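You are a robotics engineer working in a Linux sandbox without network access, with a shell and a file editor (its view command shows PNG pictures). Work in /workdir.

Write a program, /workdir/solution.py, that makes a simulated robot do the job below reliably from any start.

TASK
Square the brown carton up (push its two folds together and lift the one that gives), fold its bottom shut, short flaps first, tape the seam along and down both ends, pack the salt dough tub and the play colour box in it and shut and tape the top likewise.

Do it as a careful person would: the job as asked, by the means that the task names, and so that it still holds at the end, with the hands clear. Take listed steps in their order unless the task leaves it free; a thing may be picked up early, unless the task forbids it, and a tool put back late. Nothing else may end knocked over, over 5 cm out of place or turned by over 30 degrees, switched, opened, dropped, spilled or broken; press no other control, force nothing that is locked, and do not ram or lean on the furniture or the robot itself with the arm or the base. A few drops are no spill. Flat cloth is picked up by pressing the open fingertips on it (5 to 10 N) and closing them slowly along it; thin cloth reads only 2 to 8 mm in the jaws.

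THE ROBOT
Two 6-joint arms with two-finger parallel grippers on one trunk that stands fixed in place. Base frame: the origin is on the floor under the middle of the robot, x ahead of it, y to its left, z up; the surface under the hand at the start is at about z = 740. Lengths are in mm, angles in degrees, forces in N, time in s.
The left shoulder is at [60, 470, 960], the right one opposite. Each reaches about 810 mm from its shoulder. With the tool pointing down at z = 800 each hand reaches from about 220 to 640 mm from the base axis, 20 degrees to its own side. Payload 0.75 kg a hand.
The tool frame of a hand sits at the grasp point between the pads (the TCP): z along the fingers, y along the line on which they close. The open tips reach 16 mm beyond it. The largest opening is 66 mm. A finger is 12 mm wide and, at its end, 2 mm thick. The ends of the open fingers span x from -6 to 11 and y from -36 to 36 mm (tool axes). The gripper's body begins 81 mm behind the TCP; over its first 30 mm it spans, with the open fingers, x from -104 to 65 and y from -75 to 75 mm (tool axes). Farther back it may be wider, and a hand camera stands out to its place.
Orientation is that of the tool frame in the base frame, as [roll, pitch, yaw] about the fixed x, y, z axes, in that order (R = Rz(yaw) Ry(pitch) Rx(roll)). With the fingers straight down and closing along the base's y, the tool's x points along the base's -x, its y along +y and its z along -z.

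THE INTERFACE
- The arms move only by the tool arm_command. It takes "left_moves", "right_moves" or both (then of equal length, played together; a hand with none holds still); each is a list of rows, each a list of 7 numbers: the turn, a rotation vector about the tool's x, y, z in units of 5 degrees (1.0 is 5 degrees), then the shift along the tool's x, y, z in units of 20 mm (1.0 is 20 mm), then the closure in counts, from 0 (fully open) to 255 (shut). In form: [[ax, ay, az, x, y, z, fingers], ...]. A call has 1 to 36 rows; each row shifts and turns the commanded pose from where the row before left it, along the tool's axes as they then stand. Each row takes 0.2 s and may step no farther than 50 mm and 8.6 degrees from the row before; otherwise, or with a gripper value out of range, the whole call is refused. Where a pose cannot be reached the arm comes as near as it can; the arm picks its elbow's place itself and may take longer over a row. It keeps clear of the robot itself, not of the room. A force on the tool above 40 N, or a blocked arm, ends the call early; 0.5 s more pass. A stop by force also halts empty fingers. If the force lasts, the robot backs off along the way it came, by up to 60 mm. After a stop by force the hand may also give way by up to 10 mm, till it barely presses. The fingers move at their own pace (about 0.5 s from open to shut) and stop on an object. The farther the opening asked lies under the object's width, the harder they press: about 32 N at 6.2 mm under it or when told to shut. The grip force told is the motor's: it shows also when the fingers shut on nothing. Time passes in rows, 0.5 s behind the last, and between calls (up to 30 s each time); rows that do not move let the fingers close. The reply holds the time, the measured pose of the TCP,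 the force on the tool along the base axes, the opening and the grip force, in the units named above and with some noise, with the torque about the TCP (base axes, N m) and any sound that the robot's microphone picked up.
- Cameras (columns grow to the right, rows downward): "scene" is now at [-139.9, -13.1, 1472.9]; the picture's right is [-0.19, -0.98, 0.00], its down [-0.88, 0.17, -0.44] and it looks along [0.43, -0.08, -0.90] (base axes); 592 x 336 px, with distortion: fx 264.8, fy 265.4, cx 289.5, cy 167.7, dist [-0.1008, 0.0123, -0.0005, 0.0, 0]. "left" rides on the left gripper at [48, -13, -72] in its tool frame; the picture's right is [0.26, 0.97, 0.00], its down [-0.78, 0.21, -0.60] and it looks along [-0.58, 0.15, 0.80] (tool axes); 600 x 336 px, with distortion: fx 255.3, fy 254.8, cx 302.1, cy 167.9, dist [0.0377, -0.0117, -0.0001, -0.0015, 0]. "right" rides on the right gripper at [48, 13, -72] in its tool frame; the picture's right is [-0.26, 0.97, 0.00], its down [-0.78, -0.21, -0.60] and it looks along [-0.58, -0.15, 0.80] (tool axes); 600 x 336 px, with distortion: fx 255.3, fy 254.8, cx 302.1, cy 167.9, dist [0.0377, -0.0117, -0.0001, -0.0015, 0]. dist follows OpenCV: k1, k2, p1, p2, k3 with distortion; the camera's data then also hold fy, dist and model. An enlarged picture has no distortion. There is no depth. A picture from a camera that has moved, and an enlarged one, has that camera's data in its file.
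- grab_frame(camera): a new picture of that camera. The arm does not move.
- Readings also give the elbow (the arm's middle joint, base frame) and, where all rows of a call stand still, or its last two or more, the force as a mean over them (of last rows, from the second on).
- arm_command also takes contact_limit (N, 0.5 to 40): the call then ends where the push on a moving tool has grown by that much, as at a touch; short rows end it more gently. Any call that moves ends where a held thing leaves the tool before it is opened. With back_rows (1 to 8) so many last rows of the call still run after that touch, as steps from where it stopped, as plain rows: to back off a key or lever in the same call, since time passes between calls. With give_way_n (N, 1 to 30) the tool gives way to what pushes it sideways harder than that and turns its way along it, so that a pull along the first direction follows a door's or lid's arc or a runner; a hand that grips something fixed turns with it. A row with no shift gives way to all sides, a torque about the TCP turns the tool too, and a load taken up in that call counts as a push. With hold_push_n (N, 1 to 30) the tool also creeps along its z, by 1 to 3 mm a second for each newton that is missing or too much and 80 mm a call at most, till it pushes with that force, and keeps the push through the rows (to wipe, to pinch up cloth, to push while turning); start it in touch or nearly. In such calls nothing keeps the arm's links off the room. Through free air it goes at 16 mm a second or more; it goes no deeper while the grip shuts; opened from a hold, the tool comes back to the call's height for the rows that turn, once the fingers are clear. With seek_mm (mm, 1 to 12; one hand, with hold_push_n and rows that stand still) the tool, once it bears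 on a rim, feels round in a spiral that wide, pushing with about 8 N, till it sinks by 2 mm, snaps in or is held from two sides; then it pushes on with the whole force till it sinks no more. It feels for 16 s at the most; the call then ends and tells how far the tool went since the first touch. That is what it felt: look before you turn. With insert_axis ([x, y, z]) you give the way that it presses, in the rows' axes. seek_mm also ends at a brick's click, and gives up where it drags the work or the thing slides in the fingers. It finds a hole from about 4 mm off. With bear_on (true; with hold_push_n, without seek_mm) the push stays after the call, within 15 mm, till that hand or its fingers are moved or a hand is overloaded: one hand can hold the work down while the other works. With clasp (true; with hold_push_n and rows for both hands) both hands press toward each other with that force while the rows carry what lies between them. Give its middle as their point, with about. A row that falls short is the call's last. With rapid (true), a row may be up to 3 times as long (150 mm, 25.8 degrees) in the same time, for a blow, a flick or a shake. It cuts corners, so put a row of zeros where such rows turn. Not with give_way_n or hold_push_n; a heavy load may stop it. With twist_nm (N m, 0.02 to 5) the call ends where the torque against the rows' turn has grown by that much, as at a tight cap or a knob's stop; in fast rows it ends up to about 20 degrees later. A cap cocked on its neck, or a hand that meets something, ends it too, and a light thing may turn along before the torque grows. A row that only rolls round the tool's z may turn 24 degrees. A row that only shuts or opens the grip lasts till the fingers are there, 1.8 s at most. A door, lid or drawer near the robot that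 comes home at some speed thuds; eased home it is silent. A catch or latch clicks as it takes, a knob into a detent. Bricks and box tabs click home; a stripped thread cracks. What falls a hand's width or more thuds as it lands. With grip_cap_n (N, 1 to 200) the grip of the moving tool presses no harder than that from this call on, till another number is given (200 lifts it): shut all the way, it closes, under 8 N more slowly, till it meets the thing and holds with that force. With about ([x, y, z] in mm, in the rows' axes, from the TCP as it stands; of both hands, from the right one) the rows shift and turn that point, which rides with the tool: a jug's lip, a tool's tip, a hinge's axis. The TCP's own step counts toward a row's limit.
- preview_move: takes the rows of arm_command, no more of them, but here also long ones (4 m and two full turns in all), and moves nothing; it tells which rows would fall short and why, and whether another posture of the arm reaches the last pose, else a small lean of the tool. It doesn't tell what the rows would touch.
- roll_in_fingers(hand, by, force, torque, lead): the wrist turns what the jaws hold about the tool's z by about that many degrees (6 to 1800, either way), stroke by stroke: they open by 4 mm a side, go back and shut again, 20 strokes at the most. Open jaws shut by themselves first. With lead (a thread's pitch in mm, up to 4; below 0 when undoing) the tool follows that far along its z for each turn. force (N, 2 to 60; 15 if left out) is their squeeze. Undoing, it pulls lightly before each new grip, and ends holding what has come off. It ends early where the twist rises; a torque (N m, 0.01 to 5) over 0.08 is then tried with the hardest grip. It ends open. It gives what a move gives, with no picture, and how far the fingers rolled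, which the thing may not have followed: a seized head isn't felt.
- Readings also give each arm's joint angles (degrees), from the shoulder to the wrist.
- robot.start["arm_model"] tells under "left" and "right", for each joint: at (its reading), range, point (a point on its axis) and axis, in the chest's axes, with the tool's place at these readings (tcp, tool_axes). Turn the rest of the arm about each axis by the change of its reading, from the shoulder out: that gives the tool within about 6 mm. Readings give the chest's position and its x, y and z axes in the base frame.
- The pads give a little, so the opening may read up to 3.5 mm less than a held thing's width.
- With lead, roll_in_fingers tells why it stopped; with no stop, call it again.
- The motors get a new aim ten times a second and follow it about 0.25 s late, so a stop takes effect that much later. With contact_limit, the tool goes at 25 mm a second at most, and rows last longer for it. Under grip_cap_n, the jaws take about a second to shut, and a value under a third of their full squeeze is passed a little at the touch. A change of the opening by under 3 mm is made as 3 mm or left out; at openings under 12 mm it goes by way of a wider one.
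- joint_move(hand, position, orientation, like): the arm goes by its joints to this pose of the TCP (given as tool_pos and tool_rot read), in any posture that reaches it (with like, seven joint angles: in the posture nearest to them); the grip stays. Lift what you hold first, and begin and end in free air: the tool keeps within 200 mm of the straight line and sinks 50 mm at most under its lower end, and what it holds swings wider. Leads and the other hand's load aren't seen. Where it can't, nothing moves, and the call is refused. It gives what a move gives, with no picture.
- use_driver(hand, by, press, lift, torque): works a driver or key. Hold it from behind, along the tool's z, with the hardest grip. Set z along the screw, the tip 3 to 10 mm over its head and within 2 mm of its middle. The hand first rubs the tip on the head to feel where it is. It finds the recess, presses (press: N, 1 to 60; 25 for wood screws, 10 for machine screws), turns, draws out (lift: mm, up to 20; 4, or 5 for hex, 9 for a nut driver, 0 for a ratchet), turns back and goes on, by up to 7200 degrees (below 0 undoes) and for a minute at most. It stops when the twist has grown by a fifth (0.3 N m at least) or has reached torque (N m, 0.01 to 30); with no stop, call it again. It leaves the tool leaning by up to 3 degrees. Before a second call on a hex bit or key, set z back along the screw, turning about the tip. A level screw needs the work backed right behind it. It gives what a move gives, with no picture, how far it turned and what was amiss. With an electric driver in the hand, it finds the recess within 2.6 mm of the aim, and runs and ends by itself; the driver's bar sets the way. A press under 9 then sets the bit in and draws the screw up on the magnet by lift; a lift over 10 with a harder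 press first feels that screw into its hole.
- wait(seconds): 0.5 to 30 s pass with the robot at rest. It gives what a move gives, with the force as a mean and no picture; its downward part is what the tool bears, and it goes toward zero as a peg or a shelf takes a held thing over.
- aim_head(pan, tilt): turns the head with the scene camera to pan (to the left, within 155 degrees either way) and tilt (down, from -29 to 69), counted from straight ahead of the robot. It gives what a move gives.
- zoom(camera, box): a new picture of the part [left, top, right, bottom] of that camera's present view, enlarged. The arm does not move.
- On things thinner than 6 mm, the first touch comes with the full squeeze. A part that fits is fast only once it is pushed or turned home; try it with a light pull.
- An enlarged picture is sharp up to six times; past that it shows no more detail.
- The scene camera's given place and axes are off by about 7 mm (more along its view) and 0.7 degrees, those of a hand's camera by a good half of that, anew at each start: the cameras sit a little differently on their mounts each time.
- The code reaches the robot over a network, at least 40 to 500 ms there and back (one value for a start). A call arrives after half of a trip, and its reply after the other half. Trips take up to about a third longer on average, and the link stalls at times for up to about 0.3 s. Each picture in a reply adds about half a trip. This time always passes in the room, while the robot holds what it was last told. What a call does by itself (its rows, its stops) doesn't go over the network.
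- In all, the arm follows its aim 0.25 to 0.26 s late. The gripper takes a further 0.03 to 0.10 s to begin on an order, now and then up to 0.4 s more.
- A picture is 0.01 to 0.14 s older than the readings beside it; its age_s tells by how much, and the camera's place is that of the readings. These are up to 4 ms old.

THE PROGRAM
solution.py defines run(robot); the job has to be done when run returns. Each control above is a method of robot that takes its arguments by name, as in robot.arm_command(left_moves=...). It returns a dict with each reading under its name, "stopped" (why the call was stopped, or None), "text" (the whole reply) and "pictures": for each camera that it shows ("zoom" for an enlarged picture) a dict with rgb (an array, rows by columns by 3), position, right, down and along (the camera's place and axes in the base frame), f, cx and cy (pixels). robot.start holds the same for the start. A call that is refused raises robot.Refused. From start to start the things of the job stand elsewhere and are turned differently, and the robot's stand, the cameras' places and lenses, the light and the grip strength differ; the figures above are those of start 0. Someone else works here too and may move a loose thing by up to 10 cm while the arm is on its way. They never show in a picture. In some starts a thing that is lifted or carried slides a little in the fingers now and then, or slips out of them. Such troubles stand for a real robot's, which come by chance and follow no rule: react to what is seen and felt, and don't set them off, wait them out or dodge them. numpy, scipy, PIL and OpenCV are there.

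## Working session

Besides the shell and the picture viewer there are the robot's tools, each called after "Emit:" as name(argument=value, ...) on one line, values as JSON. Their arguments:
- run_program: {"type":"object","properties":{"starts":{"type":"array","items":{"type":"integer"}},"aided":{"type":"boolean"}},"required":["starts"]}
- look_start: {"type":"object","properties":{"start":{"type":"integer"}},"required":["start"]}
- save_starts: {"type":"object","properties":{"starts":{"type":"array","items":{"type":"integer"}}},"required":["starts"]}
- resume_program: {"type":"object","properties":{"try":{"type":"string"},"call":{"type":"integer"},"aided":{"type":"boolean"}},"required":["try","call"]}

Start 0 reads:
clock: 0.0
left_tool_pos: [325.4, 139.4, 1047.8]
left_tool_rot: [179.0, -0.7, 179.8]
left_wrist_force: [-0.1, 0.1, 0.3]
left_wrist_torque: [-0.04, -0.02, 0.02]
left_opening: 65.9
left_finger_force: 0.0
left_joint angles: [51.3, 13.7, 0.0, 74.4, 0.0, 93.2, 51.0]
left_elbow: [141.0, 370.0, 1237.0]
right_tool_pos: [320.8, -148.5, 1043.2]
right_tool_rot: [-179.0, -0.8, -179.8]
right_wrist_force: [0.2, 0.4, 0.8]
right_wrist_torque: [0.02, 0.06, 0.03]
right_opening: 65.9
right_finger_force: 0.1
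right_joint angles: [50.9, 11.5, 0.0, 78.3, 0.0, 91.5, 50.7]
right_elbow: [135.1, -377.9, 1242.2]
chest position: [-0.0, 0.1, 960.0]
chest axes: [[1.0, 0.0, 0.0], [0.0, 1.0, 0.0], [0.0, 0.0, 1.0]]
head pan, tilt: [-11.0, 63.8]
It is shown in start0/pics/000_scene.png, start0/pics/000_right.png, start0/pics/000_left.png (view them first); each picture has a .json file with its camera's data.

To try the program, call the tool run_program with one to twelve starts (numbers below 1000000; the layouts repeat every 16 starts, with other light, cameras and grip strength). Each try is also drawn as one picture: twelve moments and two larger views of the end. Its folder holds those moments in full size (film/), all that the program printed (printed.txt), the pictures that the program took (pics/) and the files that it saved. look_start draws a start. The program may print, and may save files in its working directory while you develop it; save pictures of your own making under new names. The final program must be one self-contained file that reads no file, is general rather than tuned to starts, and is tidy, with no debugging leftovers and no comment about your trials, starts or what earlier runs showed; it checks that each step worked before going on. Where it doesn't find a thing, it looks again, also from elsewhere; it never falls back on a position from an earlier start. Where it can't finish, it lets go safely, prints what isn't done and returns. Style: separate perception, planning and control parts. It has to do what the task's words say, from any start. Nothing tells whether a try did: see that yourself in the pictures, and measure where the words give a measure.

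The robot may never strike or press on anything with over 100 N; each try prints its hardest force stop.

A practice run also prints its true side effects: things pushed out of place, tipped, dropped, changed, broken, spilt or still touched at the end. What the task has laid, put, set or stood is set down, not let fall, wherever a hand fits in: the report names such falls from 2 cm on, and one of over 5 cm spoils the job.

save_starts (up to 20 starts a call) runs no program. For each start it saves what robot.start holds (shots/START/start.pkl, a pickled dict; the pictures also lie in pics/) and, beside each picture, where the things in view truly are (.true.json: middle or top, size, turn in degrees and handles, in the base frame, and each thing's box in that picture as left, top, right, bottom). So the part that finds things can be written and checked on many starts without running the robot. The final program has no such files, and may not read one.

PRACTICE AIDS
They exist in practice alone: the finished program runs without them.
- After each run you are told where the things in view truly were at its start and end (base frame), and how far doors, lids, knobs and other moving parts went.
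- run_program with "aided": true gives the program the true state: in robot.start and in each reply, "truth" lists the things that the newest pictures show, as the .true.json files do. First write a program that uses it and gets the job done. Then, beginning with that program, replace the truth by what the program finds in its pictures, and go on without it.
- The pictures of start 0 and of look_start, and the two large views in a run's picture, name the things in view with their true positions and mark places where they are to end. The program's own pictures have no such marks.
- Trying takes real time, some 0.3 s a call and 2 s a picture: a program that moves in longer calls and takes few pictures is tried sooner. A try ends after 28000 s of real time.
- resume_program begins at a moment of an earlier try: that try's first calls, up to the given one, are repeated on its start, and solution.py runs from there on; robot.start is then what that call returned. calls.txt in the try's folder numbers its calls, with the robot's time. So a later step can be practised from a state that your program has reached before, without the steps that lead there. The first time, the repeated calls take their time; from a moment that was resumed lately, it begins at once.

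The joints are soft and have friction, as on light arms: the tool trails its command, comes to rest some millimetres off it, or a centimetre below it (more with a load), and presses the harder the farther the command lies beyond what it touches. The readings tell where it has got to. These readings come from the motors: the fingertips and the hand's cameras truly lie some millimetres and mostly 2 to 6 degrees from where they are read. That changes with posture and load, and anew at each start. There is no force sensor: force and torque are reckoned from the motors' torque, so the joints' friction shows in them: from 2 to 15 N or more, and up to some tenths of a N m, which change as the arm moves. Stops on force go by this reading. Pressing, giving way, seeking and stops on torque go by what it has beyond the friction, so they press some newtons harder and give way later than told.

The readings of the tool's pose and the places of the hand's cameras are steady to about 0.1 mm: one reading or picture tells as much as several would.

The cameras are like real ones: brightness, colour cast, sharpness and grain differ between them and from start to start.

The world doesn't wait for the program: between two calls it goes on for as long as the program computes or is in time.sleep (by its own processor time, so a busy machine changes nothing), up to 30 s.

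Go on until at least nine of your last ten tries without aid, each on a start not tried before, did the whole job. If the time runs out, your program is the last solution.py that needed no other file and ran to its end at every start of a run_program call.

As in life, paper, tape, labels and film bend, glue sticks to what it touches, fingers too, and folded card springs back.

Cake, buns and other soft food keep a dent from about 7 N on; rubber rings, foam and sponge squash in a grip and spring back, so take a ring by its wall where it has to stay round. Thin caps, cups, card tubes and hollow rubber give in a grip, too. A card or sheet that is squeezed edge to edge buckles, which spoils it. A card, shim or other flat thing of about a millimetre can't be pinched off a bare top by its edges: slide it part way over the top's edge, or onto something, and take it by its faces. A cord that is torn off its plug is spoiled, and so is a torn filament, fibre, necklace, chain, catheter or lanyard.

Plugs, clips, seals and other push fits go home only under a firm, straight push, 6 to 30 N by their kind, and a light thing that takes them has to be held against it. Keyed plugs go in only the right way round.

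```bash
cd /workdir; ls -laR . | head -50; cat start0/pics/*.json; nproc; free -g; python3 --version
```

```text
.:
total 16
drwxr-xr-x  4 agent agent 4096 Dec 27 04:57 .
drwxr-xr-x 22 root  root  4096 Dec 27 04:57 ..
drwxr-xr-x  2 agent agent 4096 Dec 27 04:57 pics
drwxr-xr-x  3 agent agent 4096 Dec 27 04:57 start0

./pics:
total 8
drwxr-xr-x 2 agent agent 4096 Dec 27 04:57 .
drwxr-xr-x 4 agent agent 4096 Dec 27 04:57 ..

./start0:
total 12
drwxr-xr-x 3 agent agent 4096 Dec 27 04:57 .
drwxr-xr-x 4 agent agent 4096 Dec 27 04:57 ..
drwxr-xr-x 2 agent agent 4096 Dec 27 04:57 pics

./start0/pics:
total 816
drwxr-xr-x 2 agent agent   4096 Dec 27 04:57 .
drwxr-xr-x 3 agent agent   4096 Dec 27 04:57 ..
-rw-r--r-- 1 agent agent    275 Jan  1  1970 000_left.json
-rw-r--r-- 1 agent agent 294735 Jan  1  1970 000_left.png
-rw-r--r-- 1 agent agent    278 Jan  1  1970 000_right.json
-rw-r--r-- 1 agent agent 244821 Jan  1  1970 000_right.png
-rw-r--r-- 1 agent agent    273 Jan  1  1970 000_scene.json
-rw-r--r-- 1 agent agent 271046 Jan  1  1970 000_scene.png
{"position": [278.4, 126.1, 1120.2], "right": [-0.253, 0.9673, 0.0211], "down": [0.7837, 0.1921, 0.5906], "along": [0.5673, 0.1659, -0.8066], "f": 255.3, "cx": 302.1, "cy": 167.9, "fy": 254.8, "dist": [0.0377, -0.0117, -0.0001, -0.0015, 0], "model": "radial", "age_s": 0.053}{"position": [273.4, -135.0, 1116.5], "right": [0.2524, 0.9674, -0.0187], "down": [0.7844, -0.1933, 0.5895], "along": [0.5667, -0.1634, -0.8076], "f": 255.3, "cx": 302.1, "cy": 167.9, "fy": 254.8, "dist": [0.0377, -0.0117, -0.0001, -0.0015, 0], "model": "radial", "age_s": 0.03}{"position": [-139.9, -13.1, 1472.9], "right": [-0.1901, -0.9818, 0.0], "down": [-0.881, 0.1705, -0.4414], "along": [0.4333, -0.0839, -0.8973], "f": 264.8, "cx": 289.5, "cy": 167.7, "fy":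 265.4, "dist": [-0.1008, 0.0123, -0.0005, 0.0, 0], "model": "radial", "age_s": 0.049}2
               total        used        free      shared  buff/cache   available
Mem:               3           0           3           0           0           3
Swap:              0           0           0
Python 3.13.15
```

View /workdir/start0/pics/000_scene.png

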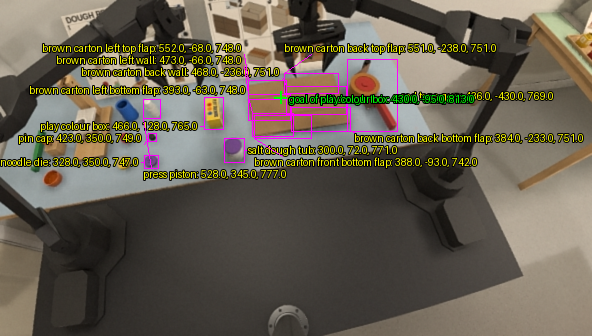

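View /workdir/start0/pics/000_right.png

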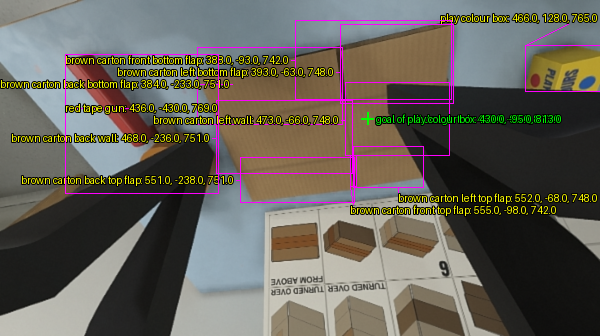

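View /workdir/start0/pics/000_left.png

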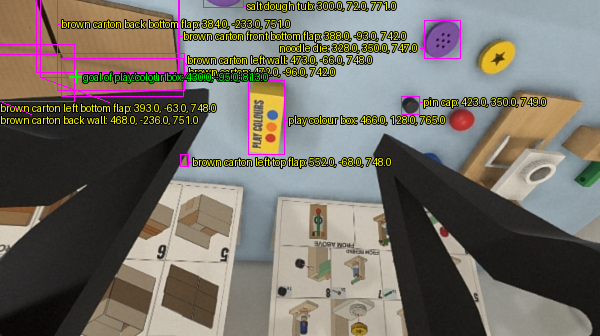

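Emit:
save_starts(starts=[0,1,2,3,4,5,6,7,8,9,10,11,12,13,14,15])

```text
shots/0: start.pkl, pics/000_scene.true.json, pics/000_right.true.json, pics/000_left.true.json
shots/1: start.pkl, pics/000_scene.true.json, pics/000_right.true.json, pics/000_left.true.json
shots/2: start.pkl, pics/000_scene.true.json, pics/000_right.true.json, pics/000_left.true.json
shots/3: start.pkl, pics/000_scene.true.json, pics/000_right.true.json, pics/000_left.true.json
shots/4: start.pkl, pics/000_scene.true.json, pics/000_right.true.json, pics/000_left.true.json
shots/5: start.pkl, pics/000_scene.true.json, pics/000_right.true.json, pics/000_left.true.json
shots/6: start.pkl, pics/000_scene.true.json, pics/000_right.true.json, pics/000_left.true.json
shots/7: start.pkl, pics/000_scene.true.json, pics/000_right.true.json, pics/000_left.true.json
shots/8: start.pkl, pics/000_scene.true.json, pics/000_right.true.json, pics/000_left.true.json
shots/9: start.pkl, pics/000_scene.true.json, pics/000_right.true.json, pics/000_left.true.json
shots/10: start.pkl, pics/000_scene.true.json, pics/000_right.true.json, pics/000_left.true.json
shots/11: start.pkl, pics/000_scene.true.json, pics/000_right.true.json, pics/000_left.true.json
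shots/12: start.pkl, pics/000_scene.true.json, pics/000_right.true.json, pics/000_left.true.json
shots/13: start.pkl, pics/000_scene.true.json, pics/000_right.true.json, pics/000_left.true.json
shots/14: start.pkl, pics/000_scene.true.json, pics/000_right.true.json, pics/000_left.true.json
shots/15: start.pkl, pics/000_scene.true.json, pics/000_right.true.json, pics/000_left.true.json
```

Emit:
look_start(start=1)

```text
clock: 0.0
left_tool_pos: [338.8, 101.2, 1019.9]
left_tool_rot: [179.0, -0.9, 179.8]
left_wrist_force: [0.4, 0.2, 0.7]
left_wrist_torque: [0.03, 0.01, 0.0]
left_opening: 66.0
left_finger_force: 0.0
left_joint angles: [52.9, 21.8, 0.0, 67.6, 0.2, 91.9, 52.6]
left_elbow: [160.9, 337.0, 1216.2]
right_tool_pos: [316.2, -158.2, 1025.2]
right_tool_rot: [-179.1, -0.8, -179.8]
right_wrist_force: [0.1, 0.1, -0.6]
right_wrist_torque: [0.05, 0.04, 0.01]
right_opening: 66.0
right_finger_force: 0.0
right_joint angles: [50.6, 9.6, 0.0, 84.4, 0.0, 87.3, 50.4]
right_elbow: [129.1, -385.9, 1246.1]
chest position: [-0.0, -0.0, 960.0]
chest axes: [[1.0, 0.0, 0.0], [0.0, 1.0, 0.0], [0.0, 0.0, 1.0]]
head pan, tilt: [1.5, 58.5]
pictures: runs/002_start1/pics/000_scene.png, runs/002_start1/pics/000_right.png, runs/002_start1/pics/000_left.png
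```

```bash
cd /workdir; ls -R shots/0; python3 -c "
import json
for c in ['scene','right','left']:
    d=json.load(open(f'shots/0/pics/000_{c}.true.json'))
    print(c, type(d))
    if isinstance(d,dict):
        for k,v in d.items():
            if isinstance(v,list):
                for x in v: print('  ',k,x)
            else: print(k,v)
    else:
        for x in d: print('  ',x)
"
python3 -c "
import pickle
d=pickle.load(open('shots/0/start.pkl','rb'))
for k,v in d.items():
    if k=='pictures':
        for c,p in v.items(): print(c,{a:(b if a!='rgb' else b.shape) for a,b in p.items()})
    else: print(k,':',v)
"
```

```text
shots/0:
pics
start.pkl

shots/0/pics:
000_left.json
000_left.png
000_left.true.json
000_right.json
000_right.png
000_right.true.json
000_scene.json
000_scene.png
000_scene.true.json
scene <class 'dict'>
time_s 0.0
   things {'name': 'brown carton', 'centre': [472.0, -96.0, 742.0], 'size': [200.0, 96.0, 4.0], 'yaw': -92.0, 'tilt': 0, 'foot_top_z': [740.0, 743.0]}
   things {'name': 'salt dough tub', 'centre': [300.0, 72.0, 771.0], 'size': [56.0, 56.0, 63.0], 'yaw': 142.0, 'tilt': 0, 'foot_top_z': [740.0, 803.0], 'box': [224, 138, 244, 162]}
   things {'name': 'brown carton inside', 'top': [430.0, -95.0, 813.0], 'size': [188.0, 128.0], 'yaw': -92.0}
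   things {'name': 'play colour box', 'centre': [466.0, 128.0, 765.0], 'size': [95.0, 45.0, 50.0], 'yaw': -179.0, 'tilt': 0, 'foot_top_z': [740.0, 790.0], 'box': [204, 97, 223, 129]}
   things {'name': 'brown carton back bottom flap', 'centre': [384.0, -233.0, 751.0], 'handles': [[355.0, -265.0, 751.0]], 'moves': 'turns', 'axis': [-0.03, -1.0, 0.0], 'pivot': [419.0, -234.0, 751.0], 'now': 0.0, 'shut_open': [90.0, 0.0], 'box': [291, 107, 350, 131]}
   things {'name': 'brown carton front bottom flap', 'centre': [388.0, -93.0, 742.0], 'handles': [[362.0, -60.0, 742.0]], 'moves': 'turns', 'axis': [0.03, 1.0, 0.0], 'pivot': [423.0, -94.0, 742.0], 'now': 0.0, 'shut_open': [90.0, 0.0], 'box': [254, 115, 311, 138]}
   things {'name': 'brown carton left bottom flap', 'centre': [393.0, -63.0, 748.0], 'handles': [[365.0, -85.0, 749.0]], 'moves': 'turns', 'axis': [-0.03, -1.0, 0.03], 'pivot': [428.0, -64.0, 748.0], 'now': 0.0, 'shut_open': [90.0, 0.0], 'box': [252, 113, 293, 136]}
   things {'name': 'brown carton back wall', 'centre': [468.0, -236.0, 751.0], 'moves': 'turns', 'axis': [-1.0, 0.03, 0.0], 'pivot': [465.0, -336.0, 749.0], 'now': 178.0, 'shut_open': [90.0, 0.0], 'box': [286, 86, 346, 114]}
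   things {'name': 'brown carton left wall', 'centre': [473.0, -66.0, 748.0], 'moves': 'turns', 'axis': [-1.0, 0.03, 0.0], 'pivot': [470.0, -136.0, 749.0], 'now': 2.0, 'shut_open': [90.0, 0.0], 'box': [248, 94, 290, 120]}
   things {'name': 'noodle die', 'centre': [328.0, 350.0, 747.0], 'size': [43.0, 43.0, 15.0], 'yaw': 90.0, 'tilt': 0, 'foot_top_z': [740.0, 755.0], 'box': [144, 155, 158, 168]}
   things {'name': 'pin cap', 'centre': [423.0, 350.0, 749.0], 'size': [22.0, 22.0, 18.0], 'yaw': 90.0, 'tilt': 0, 'foot_top_z': [740.0, 758.0], 'box': [148, 133, 156, 141]}
   things {'name': 'brown carton back top flap', 'centre': [551.0, -238.0, 751.0], 'handles': [[579.0, -239.0, 751.0]], 'moves': 'turns', 'axis': [0.03, 1.0, 0.0], 'pivot': [516.0, -237.0, 751.0], 'now': 0.0, 'shut_open': [90.0, 0.0], 'box': [284, 73, 338, 93]}
   things {'name': 'brown carton left top flap', 'centre': [552.0, -68.0, 748.0], 'handles': [[580.0, -69.0, 748.0]], 'moves': 'turns', 'axis': [0.03, 1.0, -0.03], 'pivot': [517.0, -67.0, 748.0], 'now': 0.0, 'shut_open': [90.0, 0.0], 'box': [248, 80, 286, 99]}
   things {'name': 'brown carton front top flap', 'centre': [555.0, -98.0, 742.0], 'handles': [[583.0, -99.0, 742.0]], 'moves': 'turns', 'axis': [-0.03, -1.0, 0.0], 'pivot': [520.0, -97.0, 742.0], 'now': 0.0, 'shut_open': [90.0, 0.0]}
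   things {'name': 'press piston', 'centre': [528.0, 345.0, 777.0], 'size': [35.0, 35.0, 75.0], 'yaw': 90.0, 'tilt': 0, 'foot_top_z': [740.0, 815.0], 'box': [143, 99, 160, 118]}
   things {'name': 'red tape gun', 'centre': [436.0, -430.0, 769.0], 'size': [307.0, 125.0, 58.0], 'yaw': 5.0, 'tilt': 0, 'foot_top_z': [740.0, 798.0], 'handles': [[345.0, -456.0, 769.0]], 'box': [347, 59, 397, 131]}
right <class 'dict'>
time_s 0.0
   things {'name': 'brown carton', 'centre': [472.0, -96.0, 742.0], 'size': [200.0, 96.0, 4.0], 'yaw': -92.0, 'tilt': 0, 'foot_top_z': [740.0, 743.0]}
   things {'name': 'salt dough tub', 'centre': [300.0, 72.0, 771.0], 'size': [56.0, 56.0, 63.0], 'yaw': 142.0, 'tilt': 0, 'foot_top_z': [740.0, 803.0]}
   things {'name': 'brown carton inside', 'top': [430.0, -95.0, 813.0], 'size': [188.0, 128.0], 'yaw': -92.0}
   things {'name': 'play colour box', 'centre': [466.0, 128.0, 765.0], 'size': [95.0, 45.0, 50.0], 'yaw': -179.0, 'tilt': 0, 'foot_top_z': [740.0, 790.0], 'box': [525, 45, 611, 91]}
   things {'name': 'brown carton back bottom flap', 'centre': [384.0, -233.0, 751.0], 'handles': [[355.0, -265.0, 751.0]], 'moves': 'turns', 'axis': [-0.03, -1.0, 0.0], 'pivot': [419.0, -234.0, 751.0], 'now': 0.0, 'shut_open': [90.0, 0.0], 'box': [197, 47, 342, 124]}
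   things {'name': 'brown carton front bottom flap', 'centre': [388.0, -93.0, 742.0], 'handles': [[362.0, -60.0, 742.0]], 'moves': 'turns', 'axis': [0.03, 1.0, 0.0], 'pivot': [423.0, -94.0, 742.0], 'now': 0.0, 'shut_open': [90.0, 0.0], 'box': [295, 20, 451, 99]}
   things {'name': 'brown carton left bottom flap', 'centre': [393.0, -63.0, 748.0], 'handles': [[365.0, -85.0, 749.0]], 'moves': 'turns', 'axis': [-0.03, -1.0, 0.03], 'pivot': [428.0, -64.0, 748.0], 'now': 0.0, 'shut_open': [90.0, 0.0], 'box': [340, 24, 453, 103]}
   things {'name': 'brown carton back wall', 'centre': [468.0, -236.0, 751.0], 'moves': 'turns', 'axis': [-1.0, 0.03, 0.0], 'pivot': [465.0, -336.0, 749.0], 'now': 178.0, 'shut_open': [90.0, 0.0], 'box': [216, 100, 352, 173]}
   things {'name': 'brown carton left wall', 'centre': [473.0, -66.0, 748.0], 'moves': 'turns', 'axis': [-1.0, 0.03, 0.0], 'pivot': [470.0, -136.0, 749.0], 'now': 2.0, 'shut_open': [90.0, 0.0], 'box': [345, 82, 449, 155]}
   things {'name': 'noodle die', 'centre': [328.0, 350.0, 747.0], 'size': [43.0, 43.0, 15.0], 'yaw': 90.0, 'tilt': 0, 'foot_top_z': [740.0, 755.0]}
   things {'name': 'pin cap', 'centre': [423.0, 350.0, 749.0], 'size': [22.0, 22.0, 18.0], 'yaw': 90.0, 'tilt': 0, 'foot_top_z': [740.0, 758.0]}
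   things {'name': 'brown carton back top flap', 'centre': [551.0, -238.0, 751.0], 'handles': [[579.0, -239.0, 751.0]], 'moves': 'turns', 'axis': [0.03, 1.0, 0.0], 'pivot': [516.0, -237.0, 751.0], 'now': 0.0, 'shut_open': [90.0, 0.0], 'box': [240, 157, 354, 202]}
   things {'name': 'brown carton left top flap', 'centre': [552.0, -68.0, 748.0], 'handles': [[580.0, -69.0, 748.0]], 'moves': 'turns', 'axis': [0.03, 1.0, -0.03], 'pivot': [517.0, -67.0, 748.0], 'now': 0.0, 'shut_open': [90.0, 0.0], 'box': [353, 146, 423, 187]}
   things {'name': 'brown carton front top flap', 'centre': [555.0, -98.0, 742.0], 'handles': [[583.0, -99.0, 742.0]], 'moves': 'turns', 'axis': [-0.03, -1.0, 0.0], 'pivot': [520.0, -97.0, 742.0], 'now': 0.0, 'shut_open': [90.0, 0.0], 'box': [350, 155, 356, 186]}
   things {'name': 'press piston', 'centre': [528.0, 345.0, 777.0], 'size': [35.0, 35.0, 75.0], 'yaw': 90.0, 'tilt': 0, 'foot_top_z': [740.0, 815.0]}
   things {'name': 'red tape gun', 'centre': [436.0, -430.0, 769.0], 'size': [307.0, 125.0, 58.0], 'yaw': 5.0, 'tilt': 0, 'foot_top_z': [740.0, 798.0], 'handles': [[345.0, -456.0, 769.0]], 'box': [65, 54, 218, 193]}
left <class 'dict'>
time_s 0.0
   things {'name': 'brown carton', 'centre': [472.0, -96.0, 742.0], 'size': [200.0, 96.0, 4.0], 'yaw': -92.0, 'tilt': 0, 'foot_top_z': [740.0, 743.0], 'box': [57, 53, 184, 90]}
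   things {'name': 'salt dough tub', 'centre': [300.0, 72.0, 771.0], 'size': [56.0, 56.0, 63.0], 'yaw': 142.0, 'tilt': 0, 'foot_top_z': [740.0, 803.0], 'box': [203, -3, 243, 7]}
   things {'name': 'brown carton inside', 'top': [430.0, -95.0, 813.0], 'size': [188.0, 128.0], 'yaw': -92.0}
   things {'name': 'play colour box', 'centre': [466.0, 128.0, 765.0], 'size': [95.0, 45.0, 50.0], 'yaw': -179.0, 'tilt': 0, 'foot_top_z': [740.0, 790.0], 'box': [248, 80, 284, 154]}
   things {'name': 'brown carton back bottom flap', 'centre': [384.0, -233.0, 751.0], 'handles': [[355.0, -265.0, 751.0]], 'moves': 'turns', 'axis': [-0.03, -1.0, 0.0], 'pivot': [419.0, -234.0, 751.0], 'now': 0.0, 'shut_open': [90.0, 0.0], 'box': [-12, -5, 57, 54]}
   things {'name': 'brown carton front bottom flap', 'centre': [388.0, -93.0, 742.0], 'handles': [[362.0, -60.0, 742.0]], 'moves': 'turns', 'axis': [0.03, 1.0, 0.0], 'pivot': [423.0, -94.0, 742.0], 'now': 0.0, 'shut_open': [90.0, 0.0], 'box': [36, -5, 179, 72]}
   things {'name': 'brown carton left bottom flap', 'centre': [393.0, -63.0, 748.0], 'handles': [[365.0, -85.0, 749.0]], 'moves': 'turns', 'axis': [-0.03, -1.0, 0.03], 'pivot': [428.0, -64.0, 748.0], 'now': 0.0, 'shut_open': [90.0, 0.0], 'box': [40, -5, 178, 77]}
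   things {'name': 'brown carton back wall', 'centre': [468.0, -236.0, 751.0], 'moves': 'turns', 'axis': [-1.0, 0.03, 0.0], 'pivot': [465.0, -336.0, 749.0], 'now': 178.0, 'shut_open': [90.0, 0.0], 'box': [-12, 44, 74, 101]}
   things {'name': 'brown carton left wall', 'centre': [473.0, -66.0, 748.0], 'moves': 'turns', 'axis': [-1.0, 0.03, 0.0], 'pivot': [470.0, -136.0, 749.0], 'now': 2.0, 'shut_open': [90.0, 0.0], 'box': [61, 58, 183, 96]}
   things {'name': 'noodle die', 'centre': [328.0, 350.0, 747.0], 'size': [43.0, 43.0, 15.0], 'yaw': 90.0, 'tilt': 0, 'foot_top_z': [740.0, 755.0], 'box': [424, 20, 460, 58]}
   things {'name': 'pin cap', 'centre': [423.0, 350.0, 749.0], 'size': [22.0, 22.0, 18.0], 'yaw': 90.0, 'tilt': 0, 'foot_top_z': [740.0, 758.0], 'box': [401, 96, 419, 114]}
   things {'name': 'brown carton back top flap', 'centre': [551.0, -238.0, 751.0], 'handles': [[579.0, -239.0, 751.0]], 'moves': 'turns', 'axis': [0.03, 1.0, 0.0], 'pivot': [516.0, -237.0, 751.0], 'now': 0.0, 'shut_open': [90.0, 0.0]}
   things {'name': 'brown carton left top flap', 'centre': [552.0, -68.0, 748.0], 'handles': [[580.0, -69.0, 748.0]], 'moves': 'turns', 'axis': [0.03, 1.0, -0.03], 'pivot': [517.0, -67.0, 748.0], 'now': 0.0, 'shut_open': [90.0, 0.0], 'box': [180, 154, 188, 166]}
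   things {'name': 'brown carton front top flap', 'centre': [555.0, -98.0, 742.0], 'handles': [[583.0, -99.0, 742.0]], 'moves': 'turns', 'axis': [-0.03, -1.0, 0.0], 'pivot': [520.0, -97.0, 742.0], 'now': 0.0, 'shut_open': [90.0, 0.0]}
   things {'name': 'press piston', 'centre': [528.0, 345.0, 777.0], 'size': [35.0, 35.0, 75.0], 'yaw': 90.0, 'tilt': 0, 'foot_top_z': [740.0, 815.0]}
   things {'name': 'red tape gun', 'centre': [436.0, -430.0, 769.0], 'size': [307.0, 125.0, 58.0], 'yaw': 5.0, 'tilt': 0, 'foot_top_z': [740.0, 798.0], 'handles': [[345.0, -456.0, 769.0]]}
stopped : None
text : clock: 0.0
left_tool_pos: [325.4, 139.4, 1047.8]
left_tool_rot: [179.0, -0.7, 179.8]
left_wrist_force: [-0.1, 0.1, 0.3]
left_wrist_torque: [-0.04, -0.02, 0.02]
left_opening: 65.9
left_finger_force: 0.0
left_joint angles: [51.3, 13.7, 0.0, 74.4, 0.0, 93.2, 51.0]
left_elbow: [141.0, 370.0, 1237.0]
right_tool_pos: [320.8, -148.5, 1043.2]
right_tool_rot: [-179.0, -0.8, -179.8]
right_wrist_force: [0.2, 0.4, 0.8]
right_wrist_torque: [0.02, 0.06, 0.03]
right_opening: 65.9
right_finger_force: 0.1
right_joint angles: [50.9, 11.5, 0.0, 78.3, 0.0, 91.5, 50.7]
right_elbow: [135.1, -377.9, 1242.2]
chest position: [-0.0, 0.1, 960.0]
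chest axes: [[1.0, 0.0, 0.0], [0.0, 1.0, 0.0], [0.0, 0.0, 1.0]]
head pan, tilt: [-11.0, 63.8]
clock : 0.0
left_tool_pos : [325.4, 139.4, 1047.8]
left_tool_rot : [179.0, -0.7, 179.8]
left_wrist_force : [-0.1, 0.1, 0.3]
left_wrist_torque : [-0.04, -0.02, 0.02]
left_opening : 65.9
left_finger_force : 0.0
left_joint angles : [51.3, 13.7, 0.0, 74.4, 0.0, 93.2, 51.0]
left_elbow : [141.0, 370.0, 1237.0]
right_tool_pos : [320.8, -148.5, 1043.2]
right_tool_rot : [-179.0, -0.8, -179.8]
right_wrist_force : [0.2, 0.4, 0.8]
right_wrist_torque : [0.02, 0.06, 0.03]
right_opening : 65.9
right_finger_force : 0.1
right_joint angles : [50.9, 11.5, 0.0, 78.3, 0.0, 91.5, 50.7]
right_elbow : [135.1, -377.9, 1242.2]
chest position : [-0.0, 0.1, 960.0]
chest axes : [[1.0, 0.0, 0.0], [0.0, 1.0, 0.0], [0.0, 0.0, 1.0]]
head pan, tilt : [-11.0, 63.8]
scene {'position': array([-139.9,  -13.1, 1472.9]), 'right': array([-0.1901, -0.9818,  0.    ]), 'down': array([-0.881 ,  0.1705, -0.4414]), 'along': array([ 0.4333, -0.0839, -0.8973]), 'f': 264.8, 'cx': 289.5, 'cy': 167.7, 'fy': 265.4, 'dist': array([-0.1008,  0.0123, -0.0005,  0.    ,  0.    ]), 'model': 'radial', 'age_s': 0.049, 'rgb': (336, 592, 3)}
right {'position': array([ 273.4, -135. , 1116.5]), 'right': array([ 0.2524,  0.9674, -0.0187]), 'down': array([ 0.7844, -0.1933,  0.5895]), 'along': array([ 0.5667, -0.1634, -0.8076]), 'f': 255.3, 'cx': 302.1, 'cy': 167.9, 'fy': 254.8, 'dist': array([ 0.0377, -0.0117, -0.0001, -0.0015,  0.    ]), 'model': 'radial', 'age_s': 0.03, 'rgb': (336, 600, 3)}
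left {'position': array([ 278.4,  126.1, 1120.2]), 'right': array([-0.253 ,  0.9673,  0.0211]), 'down': array([0.7837, 0.1921, 0.5906]), 'along': array([ 0.5673,  0.1659, -0.8066]), 'f': 255.3, 'cx': 302.1, 'cy': 167.9, 'fy': 254.8, 'dist': array([ 0.0377, -0.0117, -0.0001, -0.0015,  0.    ]), 'model': 'radial', 'age_s': 0.053, 'rgb': (336, 600, 3)}
arm_model : {'left': {'at': [51.27, 13.65, 0.0, 74.43, 0.0, 93.17, 51.02], 'range': [[-175.0, 175.0], [-104.0, 70.0], [0.0, 0.0], [2.0, 178.0], [-175.0, 175.0], [-105.0, 126.0], [-175.0, 175.0]], 'point': [[60.0, 470.0, -48.1], [60.0, 470.0, 0.0], [60.0, 470.0, 0.0], [140.5, 369.6, 277.5], [265.6, 213.7, 284.2], [328.1, 135.7, 287.5], [326.7, 137.5, 182.8]], 'axis': [[0.0, 0.0, -1.0], [0.7801, 0.6257, 0.0], [0.0, 0.0, 0.0], [0.7801, 0.6257, 0.0], [-0.6253, 0.7797, -0.0334], [0.7801, 0.6257, 0.0], [0.0137, -0.0171, 0.9998]], 'slides': [False, False, False, False, False, False, False], 'tcp': [325.4, 139.1, 87.8], 'tool_axes': [[-0.9999, 0.0034, 0.013], [0.0036, 0.9998, 0.0171], [-0.0129, 0.0171, -0.9998]]}, 'right': {'at': [50.94, 11.54, 0.0, 78.29, 0.01, 91.46, 50.73], 'range': [[-175.0, 175.0], [-104.0, 70.0], [0.0, 0.0], [2.0, 178.0], [-175.0, 175.0], [-105.0, 126.0], [-175.0, 175.0]], 'point': [[60.0, -470.0, -48.0], [60.0, -470.0, 0.0], [60.0, -470.0, 0.0], [134.6, -378.1, 282.0], [260.6, -222.8, 282.6], [323.7, -145.1, 282.9], [322.1, -147.0, 178.2]], 'axis': [[0.0, 0.0, 1.0], [-0.7765, 0.6302, 0.0], [0.0, 0.0, 0.0], [-0.7765, 0.6302, 0.0], [0.6302, 0.7765, 0.0029], [-0.7765, 0.6302, 0.0002], [-0.0143, -0.0173, -0.9997]], 'slides': [False, False, False, False, False, False, False], 'tcp': [320.9, -148.6, 83.2], 'tool_axes': [[-0.9999, -0.0028, 0.0136], [-0.003, 0.9998, -0.0173], [-0.0136, -0.0173, -0.9998]]}}
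```

```bash
cd /workdir; pip list 2>/dev/null; mkdir -p view; python3 -c "
import cv2,numpy as np
for n,ss in enumerate([range(0,4),range(4,8),range(8,12),range(12,16)]):
    ims=[cv2.imread(f'shots/{s}/pics/000_scene.png') for s in ss]
    ims=[cv2.resize(i,None,fx=1.6,fy=1.6,interpolation=cv2.INTER_CUBIC) for i in ims]
    cv2.imwrite(f'view/m{n}.png',np.vstack([np.hstack(ims[:2]),np.hstack(ims[2:])]))
"
```

```text
(no output)
```

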